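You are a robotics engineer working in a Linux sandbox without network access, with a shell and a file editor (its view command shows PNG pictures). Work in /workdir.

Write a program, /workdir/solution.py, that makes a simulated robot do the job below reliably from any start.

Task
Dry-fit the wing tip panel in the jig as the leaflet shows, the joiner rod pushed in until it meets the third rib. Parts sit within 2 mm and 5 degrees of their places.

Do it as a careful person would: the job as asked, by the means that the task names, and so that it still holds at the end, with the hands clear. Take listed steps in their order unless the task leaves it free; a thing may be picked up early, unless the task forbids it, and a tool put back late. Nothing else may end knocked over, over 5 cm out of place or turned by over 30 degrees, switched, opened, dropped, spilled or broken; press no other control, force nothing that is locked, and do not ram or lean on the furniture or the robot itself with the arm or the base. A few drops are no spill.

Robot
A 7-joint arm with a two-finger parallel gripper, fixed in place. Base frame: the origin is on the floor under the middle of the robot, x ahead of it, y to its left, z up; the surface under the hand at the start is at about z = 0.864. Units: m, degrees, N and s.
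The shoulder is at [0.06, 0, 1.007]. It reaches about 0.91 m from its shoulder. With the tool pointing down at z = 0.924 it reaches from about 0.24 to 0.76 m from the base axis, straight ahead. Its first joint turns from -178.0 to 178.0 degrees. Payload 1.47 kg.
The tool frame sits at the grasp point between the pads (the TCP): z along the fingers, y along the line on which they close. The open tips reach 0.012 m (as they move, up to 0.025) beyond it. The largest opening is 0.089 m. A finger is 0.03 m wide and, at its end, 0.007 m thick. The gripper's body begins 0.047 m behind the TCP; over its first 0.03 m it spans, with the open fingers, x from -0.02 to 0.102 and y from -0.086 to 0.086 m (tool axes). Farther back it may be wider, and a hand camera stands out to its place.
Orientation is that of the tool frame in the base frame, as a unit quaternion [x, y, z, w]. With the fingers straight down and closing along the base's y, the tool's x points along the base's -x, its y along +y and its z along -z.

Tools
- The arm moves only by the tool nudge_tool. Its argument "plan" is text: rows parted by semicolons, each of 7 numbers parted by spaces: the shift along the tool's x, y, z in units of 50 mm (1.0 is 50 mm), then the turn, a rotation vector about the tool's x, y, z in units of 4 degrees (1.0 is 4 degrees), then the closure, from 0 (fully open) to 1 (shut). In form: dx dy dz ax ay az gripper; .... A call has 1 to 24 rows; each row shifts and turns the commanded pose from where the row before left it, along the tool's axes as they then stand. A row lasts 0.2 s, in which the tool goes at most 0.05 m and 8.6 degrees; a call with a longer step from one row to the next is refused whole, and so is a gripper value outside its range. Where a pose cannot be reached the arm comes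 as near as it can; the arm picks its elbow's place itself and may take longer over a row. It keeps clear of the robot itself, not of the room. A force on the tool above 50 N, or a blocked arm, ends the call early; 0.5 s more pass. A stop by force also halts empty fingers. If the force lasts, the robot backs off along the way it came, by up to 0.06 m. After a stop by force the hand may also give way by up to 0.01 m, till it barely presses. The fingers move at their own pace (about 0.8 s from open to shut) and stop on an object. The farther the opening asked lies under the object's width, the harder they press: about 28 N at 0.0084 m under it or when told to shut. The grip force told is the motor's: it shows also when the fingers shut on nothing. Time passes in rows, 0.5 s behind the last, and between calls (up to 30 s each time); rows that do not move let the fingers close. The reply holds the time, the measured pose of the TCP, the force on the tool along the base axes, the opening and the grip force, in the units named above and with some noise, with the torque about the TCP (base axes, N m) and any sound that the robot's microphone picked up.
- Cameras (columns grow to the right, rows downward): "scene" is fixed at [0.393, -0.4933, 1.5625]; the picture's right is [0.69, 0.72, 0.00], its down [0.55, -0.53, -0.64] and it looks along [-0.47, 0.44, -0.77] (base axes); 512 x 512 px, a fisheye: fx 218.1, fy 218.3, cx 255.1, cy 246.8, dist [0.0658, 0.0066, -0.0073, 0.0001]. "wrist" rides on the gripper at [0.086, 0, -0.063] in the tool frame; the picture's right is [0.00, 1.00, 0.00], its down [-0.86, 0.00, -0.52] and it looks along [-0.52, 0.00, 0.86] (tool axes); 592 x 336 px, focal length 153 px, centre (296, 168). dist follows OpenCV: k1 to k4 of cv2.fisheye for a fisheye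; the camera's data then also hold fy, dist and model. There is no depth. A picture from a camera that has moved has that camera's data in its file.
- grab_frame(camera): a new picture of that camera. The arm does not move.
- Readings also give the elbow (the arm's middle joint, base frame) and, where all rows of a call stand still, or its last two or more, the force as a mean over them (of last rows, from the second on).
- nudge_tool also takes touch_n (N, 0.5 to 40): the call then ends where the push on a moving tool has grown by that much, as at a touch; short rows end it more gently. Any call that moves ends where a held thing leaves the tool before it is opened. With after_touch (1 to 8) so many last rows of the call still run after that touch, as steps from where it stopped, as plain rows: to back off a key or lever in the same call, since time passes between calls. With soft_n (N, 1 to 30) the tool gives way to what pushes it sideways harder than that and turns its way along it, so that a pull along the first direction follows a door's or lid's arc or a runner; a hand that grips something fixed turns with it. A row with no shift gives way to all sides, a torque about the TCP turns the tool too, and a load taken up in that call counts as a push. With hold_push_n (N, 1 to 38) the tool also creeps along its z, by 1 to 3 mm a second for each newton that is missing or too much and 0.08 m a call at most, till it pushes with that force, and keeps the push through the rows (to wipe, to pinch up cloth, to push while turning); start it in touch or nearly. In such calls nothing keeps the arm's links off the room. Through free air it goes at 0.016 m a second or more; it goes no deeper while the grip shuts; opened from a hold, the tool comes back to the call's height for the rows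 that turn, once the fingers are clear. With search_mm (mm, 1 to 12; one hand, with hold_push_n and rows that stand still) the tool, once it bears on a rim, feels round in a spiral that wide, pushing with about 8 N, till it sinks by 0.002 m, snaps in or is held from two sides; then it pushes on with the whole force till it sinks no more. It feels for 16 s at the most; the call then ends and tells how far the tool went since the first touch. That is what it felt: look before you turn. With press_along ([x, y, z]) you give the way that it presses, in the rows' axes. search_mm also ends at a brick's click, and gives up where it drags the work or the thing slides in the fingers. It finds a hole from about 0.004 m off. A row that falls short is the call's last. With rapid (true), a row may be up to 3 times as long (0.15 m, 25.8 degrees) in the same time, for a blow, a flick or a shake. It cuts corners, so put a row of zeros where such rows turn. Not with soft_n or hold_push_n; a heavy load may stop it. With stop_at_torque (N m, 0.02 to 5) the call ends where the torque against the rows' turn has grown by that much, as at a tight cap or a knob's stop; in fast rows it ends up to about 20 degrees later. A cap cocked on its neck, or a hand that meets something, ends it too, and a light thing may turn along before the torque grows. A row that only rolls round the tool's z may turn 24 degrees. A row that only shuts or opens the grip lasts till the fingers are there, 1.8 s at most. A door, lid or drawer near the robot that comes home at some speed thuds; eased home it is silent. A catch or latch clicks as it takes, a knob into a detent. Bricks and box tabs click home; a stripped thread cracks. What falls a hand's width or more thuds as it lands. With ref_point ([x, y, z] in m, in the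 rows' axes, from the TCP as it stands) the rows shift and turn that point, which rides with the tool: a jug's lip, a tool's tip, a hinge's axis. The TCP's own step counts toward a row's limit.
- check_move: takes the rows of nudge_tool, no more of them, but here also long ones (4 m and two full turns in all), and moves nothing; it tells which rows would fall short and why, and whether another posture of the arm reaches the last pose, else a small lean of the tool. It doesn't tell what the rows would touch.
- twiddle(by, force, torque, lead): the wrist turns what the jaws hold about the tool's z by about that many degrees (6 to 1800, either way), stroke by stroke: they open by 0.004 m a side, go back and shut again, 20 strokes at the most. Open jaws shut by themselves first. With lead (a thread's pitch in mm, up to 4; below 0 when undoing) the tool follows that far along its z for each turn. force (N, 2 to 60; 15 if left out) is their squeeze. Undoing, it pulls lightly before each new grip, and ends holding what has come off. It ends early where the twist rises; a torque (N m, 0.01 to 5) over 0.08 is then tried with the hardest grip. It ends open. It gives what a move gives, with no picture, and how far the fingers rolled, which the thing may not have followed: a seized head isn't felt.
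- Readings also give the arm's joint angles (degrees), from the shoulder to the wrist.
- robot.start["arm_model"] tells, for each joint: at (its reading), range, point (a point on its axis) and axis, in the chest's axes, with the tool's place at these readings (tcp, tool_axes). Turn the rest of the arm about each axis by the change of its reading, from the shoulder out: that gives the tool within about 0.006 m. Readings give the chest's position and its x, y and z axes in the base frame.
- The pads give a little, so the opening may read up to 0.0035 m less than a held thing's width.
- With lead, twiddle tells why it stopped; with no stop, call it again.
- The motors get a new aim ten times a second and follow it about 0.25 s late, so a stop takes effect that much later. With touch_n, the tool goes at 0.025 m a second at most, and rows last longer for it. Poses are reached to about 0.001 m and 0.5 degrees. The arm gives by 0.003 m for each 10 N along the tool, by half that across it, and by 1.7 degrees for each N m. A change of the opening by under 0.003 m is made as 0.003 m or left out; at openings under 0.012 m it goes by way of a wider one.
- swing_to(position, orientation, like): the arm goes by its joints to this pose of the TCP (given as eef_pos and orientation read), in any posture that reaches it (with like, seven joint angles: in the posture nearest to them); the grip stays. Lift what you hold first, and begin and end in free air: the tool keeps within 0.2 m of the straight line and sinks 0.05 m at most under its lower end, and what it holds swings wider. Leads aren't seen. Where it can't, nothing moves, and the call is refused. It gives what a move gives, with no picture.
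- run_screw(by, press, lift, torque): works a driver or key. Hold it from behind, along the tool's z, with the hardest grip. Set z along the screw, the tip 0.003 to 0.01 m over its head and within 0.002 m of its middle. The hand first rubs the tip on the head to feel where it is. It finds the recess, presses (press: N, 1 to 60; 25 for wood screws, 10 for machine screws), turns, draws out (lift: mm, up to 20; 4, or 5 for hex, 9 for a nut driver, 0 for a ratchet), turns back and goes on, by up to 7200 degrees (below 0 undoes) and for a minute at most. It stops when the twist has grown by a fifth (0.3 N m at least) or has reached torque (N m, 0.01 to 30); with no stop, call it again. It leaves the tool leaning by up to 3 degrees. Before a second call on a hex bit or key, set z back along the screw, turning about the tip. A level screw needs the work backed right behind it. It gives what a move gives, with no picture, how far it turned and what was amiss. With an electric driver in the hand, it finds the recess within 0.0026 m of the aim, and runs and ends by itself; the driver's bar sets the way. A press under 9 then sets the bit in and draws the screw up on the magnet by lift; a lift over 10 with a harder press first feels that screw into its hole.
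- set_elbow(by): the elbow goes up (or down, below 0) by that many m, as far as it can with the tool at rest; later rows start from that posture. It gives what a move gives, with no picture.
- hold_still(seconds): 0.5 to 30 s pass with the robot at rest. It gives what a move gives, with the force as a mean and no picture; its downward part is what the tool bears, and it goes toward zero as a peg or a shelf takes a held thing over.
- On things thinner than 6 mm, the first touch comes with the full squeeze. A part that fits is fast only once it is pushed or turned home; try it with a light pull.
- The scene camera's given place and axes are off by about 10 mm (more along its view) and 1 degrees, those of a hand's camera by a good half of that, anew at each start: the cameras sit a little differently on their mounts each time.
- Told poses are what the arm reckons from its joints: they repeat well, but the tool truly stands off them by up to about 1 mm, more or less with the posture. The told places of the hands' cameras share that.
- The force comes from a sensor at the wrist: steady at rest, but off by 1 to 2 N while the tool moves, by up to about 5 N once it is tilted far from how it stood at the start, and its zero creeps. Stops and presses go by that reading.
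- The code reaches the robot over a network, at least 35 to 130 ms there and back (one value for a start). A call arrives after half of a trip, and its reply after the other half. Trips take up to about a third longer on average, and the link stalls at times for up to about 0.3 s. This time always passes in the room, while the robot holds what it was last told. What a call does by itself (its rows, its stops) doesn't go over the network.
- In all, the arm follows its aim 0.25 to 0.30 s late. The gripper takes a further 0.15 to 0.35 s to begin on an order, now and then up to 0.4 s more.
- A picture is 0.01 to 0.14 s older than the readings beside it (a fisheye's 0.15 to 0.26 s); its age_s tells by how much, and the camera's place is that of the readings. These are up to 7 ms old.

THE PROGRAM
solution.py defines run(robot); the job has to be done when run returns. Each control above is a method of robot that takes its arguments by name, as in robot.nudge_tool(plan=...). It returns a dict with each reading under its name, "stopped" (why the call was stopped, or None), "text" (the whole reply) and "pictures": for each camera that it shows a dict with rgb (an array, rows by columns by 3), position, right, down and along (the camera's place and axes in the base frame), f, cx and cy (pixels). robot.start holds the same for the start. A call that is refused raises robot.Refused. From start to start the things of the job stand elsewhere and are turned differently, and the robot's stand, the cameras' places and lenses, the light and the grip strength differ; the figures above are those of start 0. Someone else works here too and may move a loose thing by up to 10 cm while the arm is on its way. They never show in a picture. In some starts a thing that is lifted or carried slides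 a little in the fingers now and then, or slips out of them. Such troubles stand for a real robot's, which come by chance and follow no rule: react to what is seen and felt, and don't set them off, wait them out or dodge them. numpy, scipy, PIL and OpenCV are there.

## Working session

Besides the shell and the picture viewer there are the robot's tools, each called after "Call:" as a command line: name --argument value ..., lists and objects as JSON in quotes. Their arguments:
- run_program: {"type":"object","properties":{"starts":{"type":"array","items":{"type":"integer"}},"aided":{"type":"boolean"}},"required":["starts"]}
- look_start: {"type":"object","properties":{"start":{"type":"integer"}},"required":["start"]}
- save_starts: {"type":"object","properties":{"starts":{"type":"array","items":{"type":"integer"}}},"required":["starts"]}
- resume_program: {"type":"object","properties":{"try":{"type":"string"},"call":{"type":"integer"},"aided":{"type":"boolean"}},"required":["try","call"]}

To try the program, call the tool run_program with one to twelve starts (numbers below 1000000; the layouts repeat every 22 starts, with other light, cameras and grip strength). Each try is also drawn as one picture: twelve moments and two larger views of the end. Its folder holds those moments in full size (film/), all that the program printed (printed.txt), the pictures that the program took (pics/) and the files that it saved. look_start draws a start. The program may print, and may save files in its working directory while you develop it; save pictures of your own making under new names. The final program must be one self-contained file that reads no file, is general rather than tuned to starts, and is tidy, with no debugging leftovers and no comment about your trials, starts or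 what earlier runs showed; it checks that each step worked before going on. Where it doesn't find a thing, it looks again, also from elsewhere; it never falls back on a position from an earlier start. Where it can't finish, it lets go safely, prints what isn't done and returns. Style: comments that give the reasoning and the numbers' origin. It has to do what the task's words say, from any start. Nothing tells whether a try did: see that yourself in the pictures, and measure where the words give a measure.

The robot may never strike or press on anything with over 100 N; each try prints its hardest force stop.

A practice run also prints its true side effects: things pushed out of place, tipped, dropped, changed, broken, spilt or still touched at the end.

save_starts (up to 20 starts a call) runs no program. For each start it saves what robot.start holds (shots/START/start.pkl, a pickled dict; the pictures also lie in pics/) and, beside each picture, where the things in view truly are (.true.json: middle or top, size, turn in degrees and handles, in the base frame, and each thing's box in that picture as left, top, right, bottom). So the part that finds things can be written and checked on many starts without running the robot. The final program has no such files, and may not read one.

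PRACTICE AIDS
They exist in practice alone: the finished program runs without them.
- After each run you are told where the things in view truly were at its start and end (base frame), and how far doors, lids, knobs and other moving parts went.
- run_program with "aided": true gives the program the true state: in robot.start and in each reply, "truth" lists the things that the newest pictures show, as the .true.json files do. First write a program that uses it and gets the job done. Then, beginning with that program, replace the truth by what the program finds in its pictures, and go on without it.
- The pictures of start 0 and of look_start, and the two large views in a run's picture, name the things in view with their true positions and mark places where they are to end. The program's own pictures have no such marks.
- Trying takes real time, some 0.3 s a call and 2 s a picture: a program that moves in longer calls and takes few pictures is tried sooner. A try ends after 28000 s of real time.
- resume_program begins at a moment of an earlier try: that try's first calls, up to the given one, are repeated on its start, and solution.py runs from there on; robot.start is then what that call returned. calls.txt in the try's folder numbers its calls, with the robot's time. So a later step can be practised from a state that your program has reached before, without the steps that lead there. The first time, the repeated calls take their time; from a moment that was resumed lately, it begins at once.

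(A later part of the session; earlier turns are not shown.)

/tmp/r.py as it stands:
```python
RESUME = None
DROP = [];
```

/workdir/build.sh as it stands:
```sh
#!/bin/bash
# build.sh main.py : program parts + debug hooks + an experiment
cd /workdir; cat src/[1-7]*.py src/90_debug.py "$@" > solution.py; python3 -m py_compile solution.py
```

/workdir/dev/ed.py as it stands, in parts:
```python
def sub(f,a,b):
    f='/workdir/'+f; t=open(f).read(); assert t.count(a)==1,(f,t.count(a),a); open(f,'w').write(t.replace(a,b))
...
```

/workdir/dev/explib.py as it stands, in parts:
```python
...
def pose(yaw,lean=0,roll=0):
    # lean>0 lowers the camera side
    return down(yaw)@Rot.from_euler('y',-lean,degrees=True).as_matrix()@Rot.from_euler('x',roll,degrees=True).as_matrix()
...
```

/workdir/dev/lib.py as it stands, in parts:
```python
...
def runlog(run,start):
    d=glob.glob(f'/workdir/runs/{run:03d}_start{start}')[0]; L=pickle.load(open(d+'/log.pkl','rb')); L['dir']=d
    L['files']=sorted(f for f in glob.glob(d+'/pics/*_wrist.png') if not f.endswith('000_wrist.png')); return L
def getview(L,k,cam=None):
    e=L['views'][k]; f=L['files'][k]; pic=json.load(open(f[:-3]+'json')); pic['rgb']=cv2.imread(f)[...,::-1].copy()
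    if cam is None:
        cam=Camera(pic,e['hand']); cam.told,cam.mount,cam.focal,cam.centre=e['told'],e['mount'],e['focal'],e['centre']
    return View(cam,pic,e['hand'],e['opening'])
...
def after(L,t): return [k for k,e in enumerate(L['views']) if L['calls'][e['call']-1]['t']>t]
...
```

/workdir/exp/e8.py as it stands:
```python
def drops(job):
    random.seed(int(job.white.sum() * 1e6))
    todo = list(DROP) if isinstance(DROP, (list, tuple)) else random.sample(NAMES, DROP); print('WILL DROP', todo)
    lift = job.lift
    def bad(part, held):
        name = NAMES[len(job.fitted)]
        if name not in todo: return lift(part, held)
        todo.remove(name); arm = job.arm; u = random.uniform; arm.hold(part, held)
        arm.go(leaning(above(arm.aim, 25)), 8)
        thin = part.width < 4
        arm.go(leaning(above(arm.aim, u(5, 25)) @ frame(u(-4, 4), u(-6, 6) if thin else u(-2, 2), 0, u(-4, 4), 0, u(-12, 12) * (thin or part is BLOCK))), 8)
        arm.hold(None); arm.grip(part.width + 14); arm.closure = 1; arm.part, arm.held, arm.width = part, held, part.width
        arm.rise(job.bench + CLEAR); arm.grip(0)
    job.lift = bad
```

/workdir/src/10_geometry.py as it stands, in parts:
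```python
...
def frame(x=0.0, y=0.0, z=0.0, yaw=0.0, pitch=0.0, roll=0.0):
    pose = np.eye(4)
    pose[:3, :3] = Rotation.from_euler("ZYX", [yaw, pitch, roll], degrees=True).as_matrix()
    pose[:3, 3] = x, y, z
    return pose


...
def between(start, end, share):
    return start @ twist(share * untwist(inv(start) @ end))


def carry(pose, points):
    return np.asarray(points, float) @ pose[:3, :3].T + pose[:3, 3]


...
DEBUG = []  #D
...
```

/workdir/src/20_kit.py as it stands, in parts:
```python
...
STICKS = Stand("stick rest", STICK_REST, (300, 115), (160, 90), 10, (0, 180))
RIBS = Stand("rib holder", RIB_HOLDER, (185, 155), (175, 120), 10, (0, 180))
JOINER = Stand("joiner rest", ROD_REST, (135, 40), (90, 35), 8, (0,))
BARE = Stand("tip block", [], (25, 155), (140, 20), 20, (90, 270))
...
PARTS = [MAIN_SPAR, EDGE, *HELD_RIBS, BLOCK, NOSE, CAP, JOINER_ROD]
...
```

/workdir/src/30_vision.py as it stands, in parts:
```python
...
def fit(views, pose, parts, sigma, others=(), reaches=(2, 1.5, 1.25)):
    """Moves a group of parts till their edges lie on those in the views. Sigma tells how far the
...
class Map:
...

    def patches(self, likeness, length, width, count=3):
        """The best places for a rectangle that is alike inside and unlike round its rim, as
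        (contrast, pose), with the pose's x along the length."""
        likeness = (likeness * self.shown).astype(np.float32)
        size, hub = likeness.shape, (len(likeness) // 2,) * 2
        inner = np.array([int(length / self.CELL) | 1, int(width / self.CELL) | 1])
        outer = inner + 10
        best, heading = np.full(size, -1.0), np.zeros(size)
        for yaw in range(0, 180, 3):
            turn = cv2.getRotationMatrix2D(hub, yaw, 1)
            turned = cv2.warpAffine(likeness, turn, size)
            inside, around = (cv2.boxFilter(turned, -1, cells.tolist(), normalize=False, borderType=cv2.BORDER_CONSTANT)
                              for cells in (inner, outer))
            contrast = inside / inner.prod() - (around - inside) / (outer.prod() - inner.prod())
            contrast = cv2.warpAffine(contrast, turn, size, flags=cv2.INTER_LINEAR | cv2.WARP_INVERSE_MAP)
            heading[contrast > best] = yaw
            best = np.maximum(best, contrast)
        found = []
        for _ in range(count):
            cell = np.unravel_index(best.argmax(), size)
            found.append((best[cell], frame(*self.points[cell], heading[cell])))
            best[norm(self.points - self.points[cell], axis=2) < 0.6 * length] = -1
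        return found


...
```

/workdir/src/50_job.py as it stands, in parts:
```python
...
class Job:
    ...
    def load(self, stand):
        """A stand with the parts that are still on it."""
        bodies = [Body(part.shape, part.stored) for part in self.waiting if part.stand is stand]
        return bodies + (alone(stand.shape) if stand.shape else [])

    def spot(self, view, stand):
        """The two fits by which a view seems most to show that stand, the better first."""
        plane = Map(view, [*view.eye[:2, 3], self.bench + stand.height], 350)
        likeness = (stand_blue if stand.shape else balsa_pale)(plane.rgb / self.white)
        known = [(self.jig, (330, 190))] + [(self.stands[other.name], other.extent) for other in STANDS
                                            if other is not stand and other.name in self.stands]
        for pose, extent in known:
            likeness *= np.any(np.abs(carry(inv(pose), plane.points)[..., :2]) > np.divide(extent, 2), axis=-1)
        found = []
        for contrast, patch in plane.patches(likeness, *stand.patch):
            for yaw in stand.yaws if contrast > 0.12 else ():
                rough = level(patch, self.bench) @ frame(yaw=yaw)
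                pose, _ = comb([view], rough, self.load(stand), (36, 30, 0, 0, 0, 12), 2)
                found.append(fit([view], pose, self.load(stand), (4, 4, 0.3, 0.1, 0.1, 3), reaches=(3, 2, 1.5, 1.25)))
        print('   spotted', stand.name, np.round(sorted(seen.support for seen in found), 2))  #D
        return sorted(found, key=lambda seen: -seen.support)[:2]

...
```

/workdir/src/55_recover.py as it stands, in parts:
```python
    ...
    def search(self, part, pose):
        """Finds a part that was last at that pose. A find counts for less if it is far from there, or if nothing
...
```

```bash
cd /workdir && cat > /tmp/e5.py <<'E'
exec(open('/workdir/dev/ed.py').read())
G,K,A,J,R,F,U=['src/'+n for n in '10_geometry.py 20_kit.py 40_arm.py 50_job.py 55_recover.py 60_fit.py 70_run.py'.split()]
sub(J,'''            likeness *= np.any(np.abs(carry(inv(pose), plane.points)[..., :2]) > np.divide(extent, 2), axis=-1)
''','''            likeness[plane.within(pose, extent)] = 0
''')
sub(J,'''                found.append(fit([view], pose, self.load(stand), (4, 4, 0.3, 0.1, 0.1, 3), reaches=(3, 2, 1.5, 1.25)))
''','''                seen = fit([view], pose, self.load(stand), (4, 4, 0.3, 0.1, 0.1, 3), reaches=(3, 2, 1.5, 1.25))
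                # The edges may have drawn the fit off the patch and onto something else.
                colours = likeness[plane.within(seen.pose @ frame(yaw=yaw), stand.patch) & plane.shown]
                DEBUG.append((seen, colours.sum() / (len(colours) + 1e-9)))  #D
                if colours.sum() > 0.25 * len(colours):
                    found.append(seen)
''')
sub('src/30_vision.py','''    def patches(self''','''    def within(self, pose, size):
        """Which cells lie in a rectangle of that size round the pose."""
        return np.all(np.abs(carry(inv(pose), self.points)[..., :2]) < np.divide(size, 2), axis=-1)

    def patches(self''')
E
python3 /tmp/e5.py; cat > dev/t4.py <<'E'
exec(open('/workdir/dev/lib.py').read())
import re,io,contextlib
for d in sorted(glob.glob('runs/03[67]_start*'))[int(sys.argv[1])::2]:
  N=open(d+'/notes.txt').read(); run,s=map(int,re.findall(r'\d+',d)); L=runlog(run,s); line=d[5:]
  for stand,key,tn in ((STICKS,'survey','stick rest'),(RIBS,'edge','rib holder'),(BARE,'rib6','tip block'),(JOINER,'cap','joiner re')):
    m=re.search(rf'KEEP {key} t ([\d.]+)',N)
    if not m: continue
    st=pickle.load(open(d+f'/state_{key}.pkl','rb'))
    job=Job.__new__(Job); job.jig,job.bench,job.white,job.stands=st['jig'],st['bench'],st['white'],st['stands']; job.waiting=[p for p in PARTS if p.name in st['waiting']]
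    out=[]
    for k in after(L,float(m.group(1)))[:8]:
        e=L['views'][k]
        if e['opening']<80: break
        v=getview(L,k); tr=[t for t in e['truth'] if tn in t['name']]; DEBUG.clear()
        with contextlib.redirect_stdout(io.StringIO()): job.spot(v,stand)
        for f,c in DEBUG:
            if f.support<.64: continue
            ok=bool(tr) and norm(1000*np.array(tr[0]['centre'][:2])-f.pose[:2,3])<30
            out.append(f"{'T' if ok else 'F'}{f.support*100:.0f}/{c*100:.0f}")
    line+=' | '+' '.join(out)
  print(line,flush=True)
E
(python3 dev/t4.py 0 > /tmp/o0 & python3 dev/t4.py 1 > /tmp/o1; wait); sort /tmp/o0 /tmp/o1
```

```text
036_start50 | T78/68 | T80/71 | T68/97 T78/99 | T85/67
036_start52 | T77/60 | T84/72 | T98/99 T94/94 | T81/56
036_start53 | T77/64 | T81/81 | F70/11 F73/11 | T87/83
036_start56 | T77/62 | T83/61 | T91/98 T76/100 F73/0 | T73/88
036_start59 | T77/61 | T74/43 | F67/5 F65/0 T99/86 T95/89 | T91/83
036_start61 | T84/58 | T72/43 | T69/94 | T74/81
037_start62 | T80/66 | T94/90 | T72/96 T97/91 | T87/85
037_start63 | T74/62 | T81/83 | F65/0 T100/97 T100/98 | T68/70
037_start64 | T73/63 | T73/92 | T78/97 T86/100 | T71/76
037_start65 | T83/67 | T93/17 | T86/90 F80/91 | T79/86
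037_start66 | T79/64 | T87/25 | F66/7 F65/8 F71/16
037_start67 | T79/65 | T85/91 | F72/0 F71/0 F73/0 | T84/52
037_start68 | T81/62 | T66/78 T85/86 | T68/97 T80/100 | T67/74 T80/71
037_start69 | T79/64 | T78/69 | T88/94 T75/98 | T80/71
037_start70 | T87/68 | T82/25 | F67/0 F65/0 F64/19 F67/15 T75/85 T79/93 F74/99 T83/99 F66/13 F70/12 | T67/84 T85/63
037_start71 | T68/64 T90/64 F68/43 | T87/40 | F65/0 F73/0 | T85/72
037_start72 | T77/60 | T81/45 | T72/95 T83/97 | T85/56
037_start73 | T76/68 | T90/14 | F68/10 T88/91 T82/88 | T81/75
```

```bash
cd /workdir && cat > /tmp/e6.py <<'E'
exec(open('/workdir/dev/ed.py').read())
G,K,A,J,R,F,U=['src/'+n for n in '10_geometry.py 20_kit.py 40_arm.py 50_job.py 55_recover.py 60_fit.py 70_run.py'.split()]
between(J,'''                # The edges may have drawn''','''        print('   spotted''','''                # The block's outline is plain enough to fit the sticks too, so it has to be pale all over as well.
                colours = likeness[plane.within(seen.pose @ frame(yaw=yaw), stand.patch) & plane.shown]
                if stand.shape or colours.sum() > 0.5 * len(colours):
                    found.append(seen)
''')
E
python3 /tmp/e6.py; X='DROP=["block"]; LAST="block"' ./go.sh 037_start66 rib6; ./go.sh 037_start70 nose >/dev/null; X='DROP=["block"]; LAST="block"' ./go.sh 037_start66 rib6
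```

```text
348 503.6 s nudge_tool
348 503.6 s nudge_tool
```

```bash
cd /workdir; ls; cat go.sh; wc -l src/*.py; ls runs | tail -20
```

```text
__pycache__
build.sh
dev
exp
go.sh
mont.py
old
pics
rect.py
runs
shots
solution.py
src
start0
v
#!/bin/bash
# [X='python settings'] go.sh [run state]: build, for a fresh start or for a resume; prints the call number
cd /workdir
if [ -n "$1" ]; then echo "RESUME = ('$1', '$2')" > /tmp/r.py; t=$(grep "KEEP $2 " runs/$1/notes.txt | awk '{print $4}'); awk -v t=$t '$2==t {print; exit}' runs/$1/calls.txt; else echo "RESUME = None" > /tmp/r.py; fi
echo "DROP = []; $X" >> /tmp/r.py
./build.sh /tmp/r.py exp/e8.py exp/e5.py
  158 src/10_geometry.py
   91 src/20_kit.py
  319 src/30_vision.py
  195 src/40_arm.py
  245 src/50_job.py
  316 src/55_recover.py
  271 src/60_fit.py
   49 src/70_run.py
   55 src/90_debug.py
 1699 total
035_start60
035_start61
036_start50
036_start52
036_start53
036_start56
036_start59
036_start61
037_start62
037_start63
037_start64
037_start65
037_start66
037_start67
037_start68
037_start69
037_start70
037_start71
037_start72
037_start73
```

```bash
cd /workdir; cat src/10_geometry.py src/20_kit.py src/30_vision.py
```

```text
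"""Dry-fits a model wing's tip panel in its jig, in the order of the leaflet.

Lengths are in mm and angles in degrees; a pose is a 4 x 4 matrix with its z axis up.
"""
from collections import namedtuple
from contextlib import suppress
from functools import cached_property
from itertools import product

import cv2
import numpy as np
from numpy.linalg import inv, norm
from scipy.spatial.transform import Rotation


class Trouble(Exception):
    """A step did not work out; the text says what was seen or felt."""


class Dropped(Exception):
    """A part has left the fingers; pose tells where it was when that was noticed."""

    def __init__(self, part, pose):
        super().__init__(f"the {part.name} slipped out of the fingers")
        self.pose = pose


# ---------------------------------------------------------------- poses

def frame(x=0.0, y=0.0, z=0.0, yaw=0.0, pitch=0.0, roll=0.0):
    pose = np.eye(4)
    pose[:3, :3] = Rotation.from_euler("ZYX", [yaw, pitch, roll], degrees=True).as_matrix()
    pose[:3, 3] = x, y, z
    return pose


def twist(six):
    """The pose for a shift and a rotation vector."""
    pose = np.eye(4)
    pose[:3, :3] = Rotation.from_rotvec(six[3:], degrees=True).as_matrix()
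    pose[:3, 3] = six[:3]
    return pose


def untwist(pose):
    return np.r_[pose[:3, 3], Rotation.from_matrix(pose[:3, :3]).as_rotvec(degrees=True)]


def between(start, end, share):
    return start @ twist(share * untwist(inv(start) @ end))


def carry(pose, points):
    return np.asarray(points, float) @ pose[:3, :3].T + pose[:3, 3]


def angles(pose):
    """Yaw, pitch and roll, as frame takes them."""
    return Rotation.from_matrix(pose[:3, :3]).as_euler("ZYX", degrees=True)


def level(pose, z=None):
    """The same place and heading without any tilt."""
    return frame(pose[0, 3], pose[1, 3], pose[2, 3] if z is None else z, angles(pose)[0])


def wrap(angle):
    return (angle + 180) % 360 - 180


# ---------------------------------------------------------------- solids

class Prism:
    """An outline drawn out along one axis. The outline is given in the two axes that follow
    that one (y z, z x or x y); the far cap may slope along the outline's second axis."""

    def __init__(self, outline, axis, low, high, slope=0.0):
        flat = np.array(outline, float)
        after = np.roll(flat, -1, axis=0)
        if np.sum(flat[:, 0] * after[:, 1] - flat[:, 1] * after[:, 0]) < 0:
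            flat = flat[::-1]
        self.outline, self.low, self.high, self.slope = flat, low, high, slope
        self.sides = np.roll(flat, -1, axis=0) - flat
        self.order = [(axis + 1) % 3, (axis + 2) % 3, axis]

        count = len(flat)
        near = np.c_[flat, np.full(count, low)]
        far = np.c_[flat, high + slope * flat[:, 1]]
        out = np.c_[self.sides[:, 1], -self.sides[:, 0], np.zeros(count)]
        out /= norm(out, axis=1, keepdims=True)
        under, over = np.tile([0, 0, -1.0], (count, 1)), np.tile([0, -slope, 1.0], (count, 1))
        # An edge is its two ends and the normals of the two faces that meet in it.
        edges = np.vstack([np.stack([near, np.roll(near, -1, axis=0), out, under], axis=1),
                           np.stack([far, np.roll(far, -1, axis=0), out, over], axis=1),
                           np.stack([near, far, out, np.roll(out, 1, axis=0)], axis=1)])
        self.edges = edges[..., np.argsort(self.order)]
        self.bounds = np.array([near.min(axis=0), far.max(axis=0)])

    def blocks(self, starts, ways):
        """Which of these rays pass through the solid."""
        starts, ways = starts[:, self.order], ways[:, self.order] + 1e-12
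        spans = (self.bounds[:, None] - starts) / ways
        near = np.flatnonzero(np.maximum(spans.min(axis=0).max(axis=1), 0) < spans.max(axis=0).min(axis=1))
        blocked = np.zeros(len(starts), bool)
        if len(near):
            start, way = starts[near, None], ways[near, None]
            gap = self.outline - start[..., :2]
            across = way[..., 0] * self.sides[:, 1] - way[..., 1] * self.sides[:, 0] + 1e-12
            run = (gap[..., 0] * self.sides[:, 1] - gap[..., 1] * self.sides[:, 0]) / across
            share = (gap[..., 0] * way[..., 1] - gap[..., 1] * way[..., 0]) / across
            wall = (share >= 0) & (share < 1)
            hit = start + run[..., None] * way
            between = (hit[..., 2] > self.low) & (hit[..., 2] < self.high + self.slope * hit[..., 1])
            blocked[near] = (wall & between & (run > 0)).any(axis=1)
            # A cap is met inside the outline if an odd number of walls lies beyond that point.
            for height, slope in ((self.low, 0.0), (self.high, self.slope)):
                cap = (height + slope * start[..., 1] - start[..., 2]) / (way[..., 2] - slope * way[..., 1])
                blocked[near] |= (cap[:, 0] > 0) & ((wall & (run > cap)).sum(axis=1) % 2 == 1)
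        return blocked


def box(x0, x1, y0, y1, z0, z1):
    return Prism([(x0, y0), (x1, y0), (x1, y1), (x0, y1)], 2, z0, z1)


def round_bar(length, diameter):
    turn = np.radians(np.arange(0, 360, 15))
    return Prism(diameter / 2 * np.c_[np.cos(turn), np.sin(turn)], 0, -length / 2, length / 2)


def points_on(shape):
    """Points along all edges, at most 3 mm apart."""
    edges = np.vstack([prism.edges for prism in shape])
    return np.vstack([np.linspace(start, end, int(norm(end - start) / 3) + 2) for start, end in edges[:, :2]])


def core_of(shape):
    """The frame in the middle of a shape, with x along its length."""
    low, high = points_on(shape).min(axis=0), points_on(shape).max(axis=0)
    return frame(*(low + high) / 2, 90 * np.argmax(high - low))


def size_of(shape):
    """Length, width and height."""
    return np.ptp(carry(inv(core_of(shape)), points_on(shape)), axis=0)


DEBUG = []  #D
# A shape is a list of prisms; a body is a shape at a pose.
Body = namedtuple("Body", "shape pose")


def alone(shape):
    return [Body(shape, np.eye(4))]


def placed(pose, bodies):
    return [Body(body.shape, pose @ body.pose) for body in bodies]


# ---------------------------------------------------------------- the kit
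# All sizes were measured in close pictures of the parts. The jig's frame has its origin in the
# middle of the plan, x from root to tip and y from the leading to the trailing edge.

BENCH_Z = 864.0                  # the task's figure; the fingertips feel for the true height
BOARD = 16.3                     # the plan lies this far over the bench
FRONT_EDGE = -100.0              # of the board under the plan
LEDGE = 140.0                    # from here back, the ledge that bears the leaflet may overhang the bench
CLEAR = 75.0                     # at this height over the bench a held part passes over the finished panel
STATIONS = (-125, -75, -25, 25, 75, 125)
SPAR_Y = -35.0
RIB_Y = -10.0                    # a rib's middle; its slot is 25 ahead of that
BORE = (-11.0, 12.3)             # y and z of the holes for the rod


def clamp_jaw(x, side):
    section = [(1.8, 0), (11, 0), (11, 8.8), (3.3, 8.8), (1.8, 6.8)]
    return Prism([(SPAR_Y + side * y, z) for y, z in section], 0, x - 8, x + 8)


JIG = [box(-165, 165, -95, 95, -0.01, 0),
       box(-159.3, -148.1, -42.8, -27.2, 0, 25.7), box(-159.3, -148.1, -80.8, -67.2, 0, 17.7),
       box(-159.3, -148.1, 63.1, 79, 0, 4.5),
       box(148.1, 159.3, 29.1, 79, 0, 4.5), box(148.1, 159.3, -64.9, -23, 0, 9.7)]
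for _x in (-100, 0, 100):
    JIG += [clamp_jaw(_x, 1), clamp_jaw(_x, -1),
            box(_x - 8, _x + 8, 52.1, 58.6, 0, 3.4), box(_x - 15, _x + 15, 85.6, 94.8, 0, 4.4)]
BUILDING_BOARD = [box(-170, 170, FRONT_EDGE, 100, -BOARD, -0.3)]


def notched(depth_from, depth_to):
    """The six notches along one side of a 295 mm stick, as (x, depth) corners."""
    corners = [(-147.5, depth_from)]
    for x in STATIONS:
        corners += [(x - 1.8, depth_from), (x - 1.8, depth_to), (x + 1.8, depth_to), (x + 1.8, depth_from)]
    return corners + [(147.5, depth_from)]


# Flat parts have their origin in the middle of the underside, round ones on the axis.
SPAR = [Prism([(z, x) for x, z in notched(18, 9)] + [(0, 147.5), (0, -147.5)], 1, -1.5, 1.5)]
TRAILING_EDGE = [Prism(notched(-13, -6.3) + [(147.5, 13), (-147.5, 13)], 2, 0, 4.5, slope=-7 / 26)]
TOP_SPAR = [box(-136.5, 136.5, -3, 3, 0, 6)]
DOWEL = [round_bar(273, 6)]
ROD = [round_bar(130, 10)]

_CHIN = [(-45, 0), (-57, 0.6), (-66, 1.5), (-72.5, 4.6), (-75, 8.9), (-72.5, 12.6), (-67.4, 17)]
_CHEEK = [(-60.6, 20.5), (-55, 22.7), (-47, 24.8), (-38, 26.2), (-28.3, 26.9)]
_BACK = [(-21.7, 27), (-10, 26.4), (0, 25.2), (15, 22.6), (30, 19), (45, 14.8), (60, 10.2)]
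RIB = [Prism(_CHIN + [(-67.4, 10.5), (-60.6, 10.5)] + _CHEEK + [(-28.3, 21), (-21.7, 21)] + _BACK
             + [(75, 5), (75, 0), (-23.3, 0), (-23.3, 9), (-26.7, 9), (-26.7, 0)], 0, -1.5, 1.5)]
# The tip block has the ribs' outline and origin, without the notches and the end of the tail.
TIP_BLOCK = [Prism(_CHIN + _CHEEK + _BACK + [(68, 7.8), (68, 0), (-23.1, 0), (-23.1, 18.5), (-26.9, 18.5), (-26.9, 0)],
                   0, -10, 10)]

# The three grey-blue stands, each with its origin on the bench.
RIB_HOLDER = [box(-90, 90, -64.6, 59.4, 0, 7.7), box(-90, 90, -51, -39, 7.7, 16), box(-90, 90, 29, 41, 7.7, 16)]
STICK_REST = [box(-80, 80, -54, 50, 0, 3), box(-80, -70, -54, 50, 3, 17.6), box(70, 80, -54, 50, 3, 17.6)]
_FORK = [(-17.3, 3), (17.3, 3), (17.3, 18), (5.5, 18), (5.5, 14.6), (-5.5, 14.6), (-5.5, 18), (-17.3, 18)]
ROD_REST = [box(-45.3, 45.3, -17.3, 17.3, 0, 3), Prism(_FORK, 0, -45.3, -35.3), Prism(_FORK, 0, 35.3, 45.3)]

# A stand: its shape, the room that it takes with its parts, the size and height of the patch of colour
# that it makes from above, and how it may be turned against that patch. The tip block lies on the
# bare bench and is its own patch.
Stand = namedtuple("Stand", "name shape extent patch height yaws")
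STICKS = Stand("stick rest", STICK_REST, (300, 115), (160, 90), 10, (0, 180))
RIBS = Stand("rib holder", RIB_HOLDER, (185, 155), (175, 120), 10, (0, 180))
JOINER = Stand("joiner rest", ROD_REST, (135, 40), (90, 35), 8, (0,))
BARE = Stand("tip block", [], (25, 155), (140, 20), 20, (90, 270))
STANDS = [STICKS, RIBS, JOINER, BARE]

# A part: where it lies on its stand, the hand's pose on it, its width between the fingers, and how much
# wider they open for it.
Part = namedtuple("Part", "name shape stand stored grip width play", defaults=[11])
# Sticks are taken 50 mm from the jig's middle, where neither clamps nor ribs are in the way.
MAIN_SPAR = Part("main spar", SPAR, STICKS, frame(0, 0, 10.8), frame(-50, 0, 9.5, 180), 3)
EDGE = Part("trailing edge", TRAILING_EDGE, STICKS, frame(0, 33.9, 17.6), frame(50, 0, -1.2, 180), 26)
NOSE = Part("leading edge dowel", DOWEL, STICKS, frame(0, -46.9, 19.3), frame(roll=12) @ frame(-39.5, 0, -5, 180), 6)
CAP = Part("top spar", TOP_SPAR, STICKS, frame(0, -23.9, 16.2), frame(-39.5, 0, -1, 180), 6)
# Ribs are taken just behind the slot, with the hand leaning 10 degrees to reach the root stations.
HELD_RIBS = [Part(f"rib {slot + 1} of the holder", RIB, RIBS, frame(28 * slot - 70, 0, 8.2),
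                  frame(0, 0, 6, 90, -10), 3) for slot in range(6)]
# The block ends up against the last rib, so the fingers may take its crown only.
BLOCK = Part("tip block", TIP_BLOCK, BARE, frame(), frame(0, -22, 20.5, 90), 20, 16)
# The rod is taken behind the fork of its rest, which lets it pass both bores in one grip.
JOINER_ROD = Part("joiner rod", ROD, JOINER, frame(0, 0, 19.6), frame(-63, 0, -5), 10)
PARTS = [MAIN_SPAR, EDGE, *HELD_RIBS, BLOCK, NOSE, CAP, JOINER_ROD]

# Ways to move a part in search of its seat: along the jig, across it and round the upright.
ALONG, ACROSS, ROUND = np.eye(6)[[0, 1, 5]]


# ---------------------------------------------------------------- seeing

# The hand's frame stands upright between the fingertips, with x toward the camera.
# Nearly shut, the tips reach 25 mm beyond the tool frame, which points down.
TOOL = frame(z=25, roll=180)


def tip_height(opening):
    """How far the fingertips stand over the hand's origin; the fingers swing on an arc."""
    return np.interp(opening, [0, 8, 13, 27, 36, 60, 89], [0.8, -0.1, -0.3, -0.1, 0.5, 4.5, 12.8])


def hand_shape(opening):
    """Fingers, links and palm, with a margin: what the hand hides from its own camera."""
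    inner, tip = opening / 2 - 1, tip_height(opening) - 1.5
    side = [(inner, tip), (inner + 10, tip), (inner + 11, tip + 15), (inner + 17, tip + 20),
            (inner + 22, tip + 40), (95, 66), (95, 90), (inner, 90)]
    return [Prism([(sign * y, z) for y, z in side], 0, -17, 17) for sign in (1, -1)] + [box(-25, 25, -95, 95, 66, 120)]


def ramp(values, low, high):
    return np.clip((values - low) / (high - low), 0, 1)


def sample(image, pixels, method=cv2.INTER_LINEAR):
    pixels = np.clip(pixels, -10, 2000).astype(np.float32)
    return cv2.remap(image, pixels[..., 0], pixels[..., 1], method, borderMode=cv2.BORDER_REPLICATE)


class Camera:
    """The wrist camera's lens, and its place on the hand as told at first and as measured later."""

    def __init__(self, picture, hand):
        self.told = self.mount = inv(hand) @ self.told_pose(picture)
        self.focal = picture["f"]
        self.centre = np.array([picture["cx"], picture["cy"]]) - 0.5     # pixel middles count from 0

    @staticmethod
    def told_pose(picture):
        pose = np.eye(4)
        axes = np.column_stack([picture["right"], picture["down"], picture["along"]])
        pose[:3, :3] = Rotation.from_matrix(axes).as_matrix()
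        pose[:3, 3] = 1000 * np.array(picture["position"])
        return pose


class View:
    """One wrist picture and the pose of the hand that took it."""

    def __init__(self, camera, picture, hand, opening):
        self.camera, self.hand = camera, hand.copy()
        # The camera's axes are told with one more decimal than the tool's quaternion.
        self.hand[:3, :3] = (Camera.told_pose(picture) @ inv(camera.told))[:3, :3]
        self.image = picture["rgb"].astype(np.float32) / 255
        # The lens blurs the light itself, so only in linear values do edges keep their place.
        self.light = self.image ** 2.2
        self.gripper = Body(hand_shape(opening), self.hand)
        self.known = np.zeros(self.image.shape[:2], np.float32)

    @property
    def eye(self):
        return self.hand @ self.camera.mount

    def pixels(self, points):
        local = carry(inv(self.eye), points)
        return local[..., :2] / np.maximum(local[..., 2:], 1e-3) * self.camera.focal + self.camera.centre

    def shows(self, points, bodies=()):
        """Which points lie inside the picture, with neither the hand nor these bodies in the way."""
        pixels = self.pixels(points)
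        shown = np.all((pixels > 4) & (pixels < np.array(self.image.shape[1::-1]) - 5), axis=1)
        for body in (self.gripper, *bodies):
            left = np.flatnonzero(shown)
            back = inv(body.pose)
            starts = carry(back, points[left])
            ways = carry(back, self.eye[:3, 3]) - starts
            ways /= norm(ways, axis=1, keepdims=True)
            for prism in body.shape:
                shown[left[prism.blocks(starts + 0.3 * ways, ways)]] = False
        return shown

    def outline(self, pose, parts, others=(), spacing=2.5):
        """Points on the edges that should show of the parts (bodies within the frame at pose),
        in that frame, and the edges' normals in the picture."""
        edges = []
        for part in parts:
            own = np.vstack([prism.edges for prism in part.shape]) @ part.pose[:3, :3].T
            own[:, :2] += part.pose[:3, 3]
            edges.append(own)
        edges = np.vstack(edges)
        ends = self.pixels(carry(pose, edges[:, :2]))
        counts = np.clip(norm(ends[:, 1] - ends[:, 0], axis=1) / spacing, 0.6, 150).round().astype(int)
        edges = np.repeat(edges, counts, axis=0)
        share = np.concatenate([(np.arange(count) + 0.5) / count for count in counts])
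        along = edges[:, 1] - edges[:, 0]
        points = edges[:, 0] + share[:, None] * along
        facing = np.einsum("nij,nj->ni", edges[:, 2:], carry(inv(pose), self.eye[:3, 3]) - points) > 0
        sharp = np.sum(edges[:, 2] * edges[:, 3], axis=1) < 0.6
        keep = np.flatnonzero((facing[:, 0] != facing[:, 1]) | (facing[:, 0] & sharp))
        keep = keep[self.shows(carry(pose, points[keep]), [*placed(pose, parts), *others])]
        points, along = points[keep], along[keep]
        run = self.pixels(carry(pose, points + 0.01 * along)) - self.pixels(carry(pose, points))
        return points, run[:, ::-1] * [-1, 1] / (norm(run, axis=1, keepdims=True) + 1e-12)

    def nearest_edges(self, pixels, normals, reach):
        """How far along each normal the nearest good edge lies (px), and a weight for it."""
        steps = np.arange(-reach - 1, reach + 1.01, 0.25)
        line = pixels[:, None] + steps[:, None] * normals[:, None]
        aside = (normals[:, ::-1] * [-1, 1])[:, None]
        profile = sum(sample(self.light, line + shift * aside, cv2.INTER_CUBIC) for shift in (-0.8, 0, 0.8)) / 3
        # Contrast counts relative to the brightness, since the arm's shadow is deep.
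        bright = np.abs(profile).mean(axis=(1, 2))[:, None] + 1e-3
        contrast = norm(profile[:, 4:] - profile[:, :-4], axis=2) / (bright + 0.2 * np.sqrt(bright))
        before, peak, after, steps = contrast[:, :-2], contrast[:, 1:-1], contrast[:, 2:], steps[3:-3]
        merit = peak * ((peak >= before) & (peak > after)) * np.exp(-(steps / reach) ** 2)
        best = np.arange(len(pixels)), merit.argmax(axis=1)
        bend = np.minimum(before[best] - 2 * peak[best] + after[best], -1e-9)
        offsets = steps[best[1]] + np.clip(0.125 * (before[best] - after[best]) / bend, -0.25, 0.25)
        return offsets, ramp(peak[best], 0.1, 0.4) * (merit[best] > 0)

    @cached_property
    def gradients(self):
        smooth = cv2.GaussianBlur(self.image, (0, 0), 0.6)
        scale = cv2.blur(self.image.mean(axis=2), (5, 5))[..., None] + 0.2
        return [cv2.Sobel(smooth, -1, *way, scale=1 / 8) / scale for way in ((1, 0), (0, 1))]

    def edge_strength(self, pixels, normals):
        """0 to 1: how clearly an edge with that normal runs through each pixel. What is overlooked counts as faint."""
        dx, dy = (sample(gradient, pixels) for gradient in self.gradients)
        nx, ny = normals.astype(np.float32).T[..., None]
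        clear = np.maximum(norm(dx * nx + dy * ny, axis=-1) - norm(dy * nx - dx * ny, axis=-1), 0)
        return np.where(sample(self.known, pixels) > 0.5, 0.1, clear / (clear + 0.12))

    def overlook(self, bodies):
        """Takes the hand and the edges of these bodies out of edge_strength, so that only what is new counts."""
        rows, columns = np.indices(self.known.shape)
        rays = np.c_[(np.c_[columns.ravel(), rows.ravel()] - self.camera.centre) / self.camera.focal, np.ones(rows.size)]
        self.known = 1 - self.shows(carry(self.eye, 300 * rays)).reshape(rows.shape).astype(np.float32)
        for pixel in self.pixels(self.outline(np.eye(4), bodies, spacing=1)[0]):
            cv2.circle(self.known, (16 * pixel).astype(int).tolist(), 16, 1, -1, shift=4)


def slopes(function, count):
    """The function's value at zero and its derivatives there, on a last axis."""
    value = function(np.zeros(count))
    return value, np.stack([(function(step) - value) / 0.01 for step in 0.01 * np.eye(count)], axis=-1)


def robust_step(residuals, jacobian, weights, scale, sigma, prior):
    """One weighted least squares step that outliers hardly pull on. The unknowns stand at
    prior and are held to zero with the spreads in sigma."""
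    hold = 1 / np.maximum(sigma, 1e-4) ** 2
    step = np.zeros(len(hold))
    for _ in range(6):
        # An edge point is good to about 0.4 px, as neighbours share their errors.
        trust = weights / (1 + ((residuals - jacobian @ step) / scale) ** 2) / 0.4 ** 2
        matrix = jacobian.T @ (trust[:, None] * jacobian) + np.diag(hold)
        step = np.linalg.solve(matrix, jacobian.T @ (trust * residuals) - hold * prior)
    return step


Fit = namedtuple("Fit", "pose support")


def fit(views, pose, parts, sigma, others=(), reaches=(2, 1.5, 1.25)):
    """Moves a group of parts till their edges lie on those in the views. Sigma tells how far the
    pose may be off in its own axes; support is the share of the edges that were found."""
    guess, support = pose, 0.0
    for reach in reaches:
        found = []
        for view in views:
            points, normals = view.outline(pose, parts, others)
            if len(points):
                pixels, jacobian = slopes(lambda six: view.pixels(carry(pose @ twist(six), points)), 6)
                found.append((*view.nearest_edges(pixels, normals, reach), np.einsum("ni,nij->nj", normals, jacobian)))
        if sum(len(entry[0]) for entry in found) < 8:
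            return Fit(guess, 0.0)
        offsets, weights, jacobian = map(np.concatenate, zip(*found))
        step = robust_step(offsets, jacobian, weights, reach / 3, sigma, untwist(inv(guess) @ pose))
        pose = pose @ twist(step)
        support = np.mean((np.abs(offsets - jacobian @ step) < 0.7) & (weights > 0.2))
    return Fit(pose, support)


def comb(views, pose, parts, spans, steps, others=(), most=350, pieces=1):
    """Tries every pose on a grid round the given one, spans to either side in its own six axes, with at most
    so many edge points a view. Gives the pose whose edges lie best on the pictures', and how well they do.
    Over several pieces of the outline that is a geometric mean, which one strong edge cannot carry."""
    axes = [np.arange(-np.ceil(span / step), np.ceil(span / step) + 1) * step
            for span, step in zip(spans, np.broadcast_to(steps, 6))]
    grid = np.stack(np.meshgrid(*axes), axis=-1).reshape(-1, 6)
    scores = np.zeros(len(grid))
    for view in views:
        points, normals = view.outline(pose, parts, others)
        if len(points) < 8:
            continue
        every = len(points) // most + 1
        points, normals = points[::every], normals[::every]
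        for some in np.array_split(np.arange(len(grid)), len(grid) // 1500 + 1):
            turned = points @ Rotation.from_rotvec(grid[some, 3:], degrees=True).as_matrix().transpose(0, 2, 1)
            strength = view.edge_strength(view.pixels(carry(pose, turned + grid[some, None, :3])), normals)
            logs = [np.log(piece.mean(axis=1) + 0.02) for piece in np.array_split(strength, pieces, axis=1)]
            scores[some] += np.exp(np.mean(logs, axis=0)) / len(views)
    return (pose @ twist(grid[scores.argmax()]) if scores.any() else pose), scores.max()


def seek(views, near, shape, known):
    """Finds a long thing that lies anyhow within 100 mm and 60 degrees of the level frame near, and up to 36 mm over it.
    The first view tells along which lines it may lie, the others how high and how steeply. Gives poses and scores."""
    core, (length, width, height) = core_of(shape), size_of(shape)
    step = np.degrees(3 / length)                        # the turn that moves its ends by 1.5 mm
    # What is higher than wide may have fallen over, and what is thin besides may lean on something.
    rolls, tilt = ((0, 90, -90, 45, -45), 24) if height > 3 * width else ((0, 90, -90) if height > width else (0,), 0)
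    lines, found = [], []
    for roll, aside, yaw in product(rolls, (-70, 0, 70), range(-52, 53, 15)):
        lying = [Body(shape, frame(roll=roll) @ inv(core))]
        start = near @ frame(0, aside, 18 + (width if roll else height) / 2, yaw)
        lines.append((*comb(views[:1], start, lying, (36, 35, 0, 0, 0, 7.5), (12, 1.5, 1, 1, 1, step), most=64, pieces=8), lying))
    for pose, _, lying in sorted(lines, key=lambda line: -line[1])[:10]:
        for spans, steps, most in (((0, 7.5, 18, 0, 12 * step, 3 * step), (1, 1.5, 2, 1, 1.5 * step, step), 48),
                                   ((70, 1, 0, 0, 0, 0), 1, 200),
                                   ((2, 2, 1, tilt, step, step), (1, 1, 1, 8, step, step), 120)):
            pose, _ = comb(views, pose, lying, spans, steps, most=most, pieces=8)
        pose = fit(views, pose, lying, (2, 1, 1, tilt / 4, 0.5, 0.5), known, reaches=(2, 2, 1.5, 1.25)).pose
        found.append((pose @ lying[0].pose, comb(views, pose, lying, np.zeros(6), 1, pieces=8)[1]))
    DEBUG[:] = found  #D
    return found


class Map:
    """What a view shows of a level plane, as if seen from straight above."""
    CELL = 2.5

    def __init__(self, view, middle, radius):
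        self.middle = np.array(middle, float)
        ticks = np.arange(-int(radius / self.CELL), int(radius / self.CELL) + 1) * self.CELL
        self.points = self.middle + np.stack(np.meshgrid(ticks, ticks, [0.0]), axis=-1)[:, :, 0]
        self.shown = view.shows(self.points.reshape(-1, 3)).reshape(len(ticks), -1)
        self.rgb = sample(cv2.GaussianBlur(view.image, (0, 0), 0.5), view.pixels(self.points))

    def within(self, pose, size):
        """Which cells lie in a rectangle of that size round the pose."""
        return np.all(np.abs(carry(inv(pose), self.points)[..., :2]) < np.divide(size, 2), axis=-1)

    def patches(self, likeness, length, width, count=3):
        """The best places for a rectangle that is alike inside and unlike round its rim, as
        (contrast, pose), with the pose's x along the length."""
        likeness = (likeness * self.shown).astype(np.float32)
        size, hub = likeness.shape, (len(likeness) // 2,) * 2
        inner = np.array([int(length / self.CELL) | 1, int(width / self.CELL) | 1])
        outer = inner + 10
        best, heading = np.full(size, -1.0), np.zeros(size)
        for yaw in range(0, 180, 3):
            turn = cv2.getRotationMatrix2D(hub, yaw, 1)
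            turned = cv2.warpAffine(likeness, turn, size)
            inside, around = (cv2.boxFilter(turned, -1, cells.tolist(), normalize=False, borderType=cv2.BORDER_CONSTANT)
                              for cells in (inner, outer))
            contrast = inside / inner.prod() - (around - inside) / (outer.prod() - inner.prod())
            contrast = cv2.warpAffine(contrast, turn, size, flags=cv2.INTER_LINEAR | cv2.WARP_INVERSE_MAP)
            heading[contrast > best] = yaw
            best = np.maximum(best, contrast)
        found = []
        for _ in range(count):
            cell = np.unravel_index(best.argmax(), size)
            found.append((best[cell], frame(*self.points[cell], heading[cell])))
            best[norm(self.points - self.points[cell], axis=2) < 0.6 * length] = -1
        return found


def blueness(rgb):
    """Blue over red: about 0.35 for the bench, 0.6 for balsa, 1 for paper and 1.3 for the stands."""
    return rgb[..., 2] / (rgb[..., 0] + 0.01)


def paper_white(rgb):
    return ramp(blueness(rgb), 0.72, 0.85) * ramp(rgb.min(axis=-1), 0.3, 0.5)


def stand_blue(rgb):
    """Grey-blue, with the gaps filled where ribs or sticks lie on it."""
    blue = cv2.blur(ramp(blueness(rgb), 1.0, 1.15) * ramp(rgb[..., 2], 0.12, 0.2), (2, 2))
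    return cv2.morphologyEx(blue, cv2.MORPH_CLOSE, cv2.getStructuringElement(cv2.MORPH_ELLIPSE, (13, 13)))


def balsa_pale(rgb):
    return ramp(blueness(rgb), 0.42, 0.6) * ramp(-blueness(rgb), -0.9, -0.78) * ramp(rgb[..., 0], 0.2, 0.5)


def calibrate(camera, views, seen, height):
    """Measures the camera's mount from views of the jig with the hand turned different
    ways. Seen holds the jig's pose as each view has it, height is the plan's as the fingertips
    felt it. Gives the jig's pose."""
    marks = []
    for view, pose in zip(views, seen):
        points, normals = view.outline(pose, alone(JIG))
        pixels = view.pixels(carry(pose, points))
        offsets, weights = view.nearest_edges(pixels, normals, 1.25)
        marks.append((points, normals, pixels + offsets[:, None] * normals, weights))
    mount, jig = camera.mount, level(seen[-1], height)

    def places(unknowns):
        camera.mount = mount @ twist(unknowns[:6])
        result = []
        for view, (points, normals, found, _), slip in zip(views, marks, unknowns[12:].reshape(-1, 6)):
            pose = view.hand @ twist(slip) @ inv(view.hand) @ jig @ twist(unknowns[6:12])
            result.append(np.sum((view.pixels(carry(pose, points)) - found) * normals, axis=1))
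        return np.concatenate(result)

    # The mount is off by some 6 mm and 0.6 degrees, and the arm by about 0.4 mm in each posture.
    sigma = np.r_[[8] * 3, [1] * 3, 20, 20, 0.15, 0.2, 0.2, 5, np.tile([0.4] * 3 + [0.12] * 3, len(views))]
    weights, unknowns = np.concatenate([mark[3] for mark in marks]), np.zeros(len(sigma))
    for scale in (30, 3, 0.5, 0.4):
        misses, jacobian = slopes(lambda change: places(unknowns + change), len(sigma))
        unknowns = unknowns + robust_step(-misses, jacobian, weights, scale, sigma, unknowns)
    if np.median(np.abs(places(unknowns))) > 0.5:
        raise Trouble("the views of the jig do not agree")
    return jig @ twist(unknowns[6:12])
```

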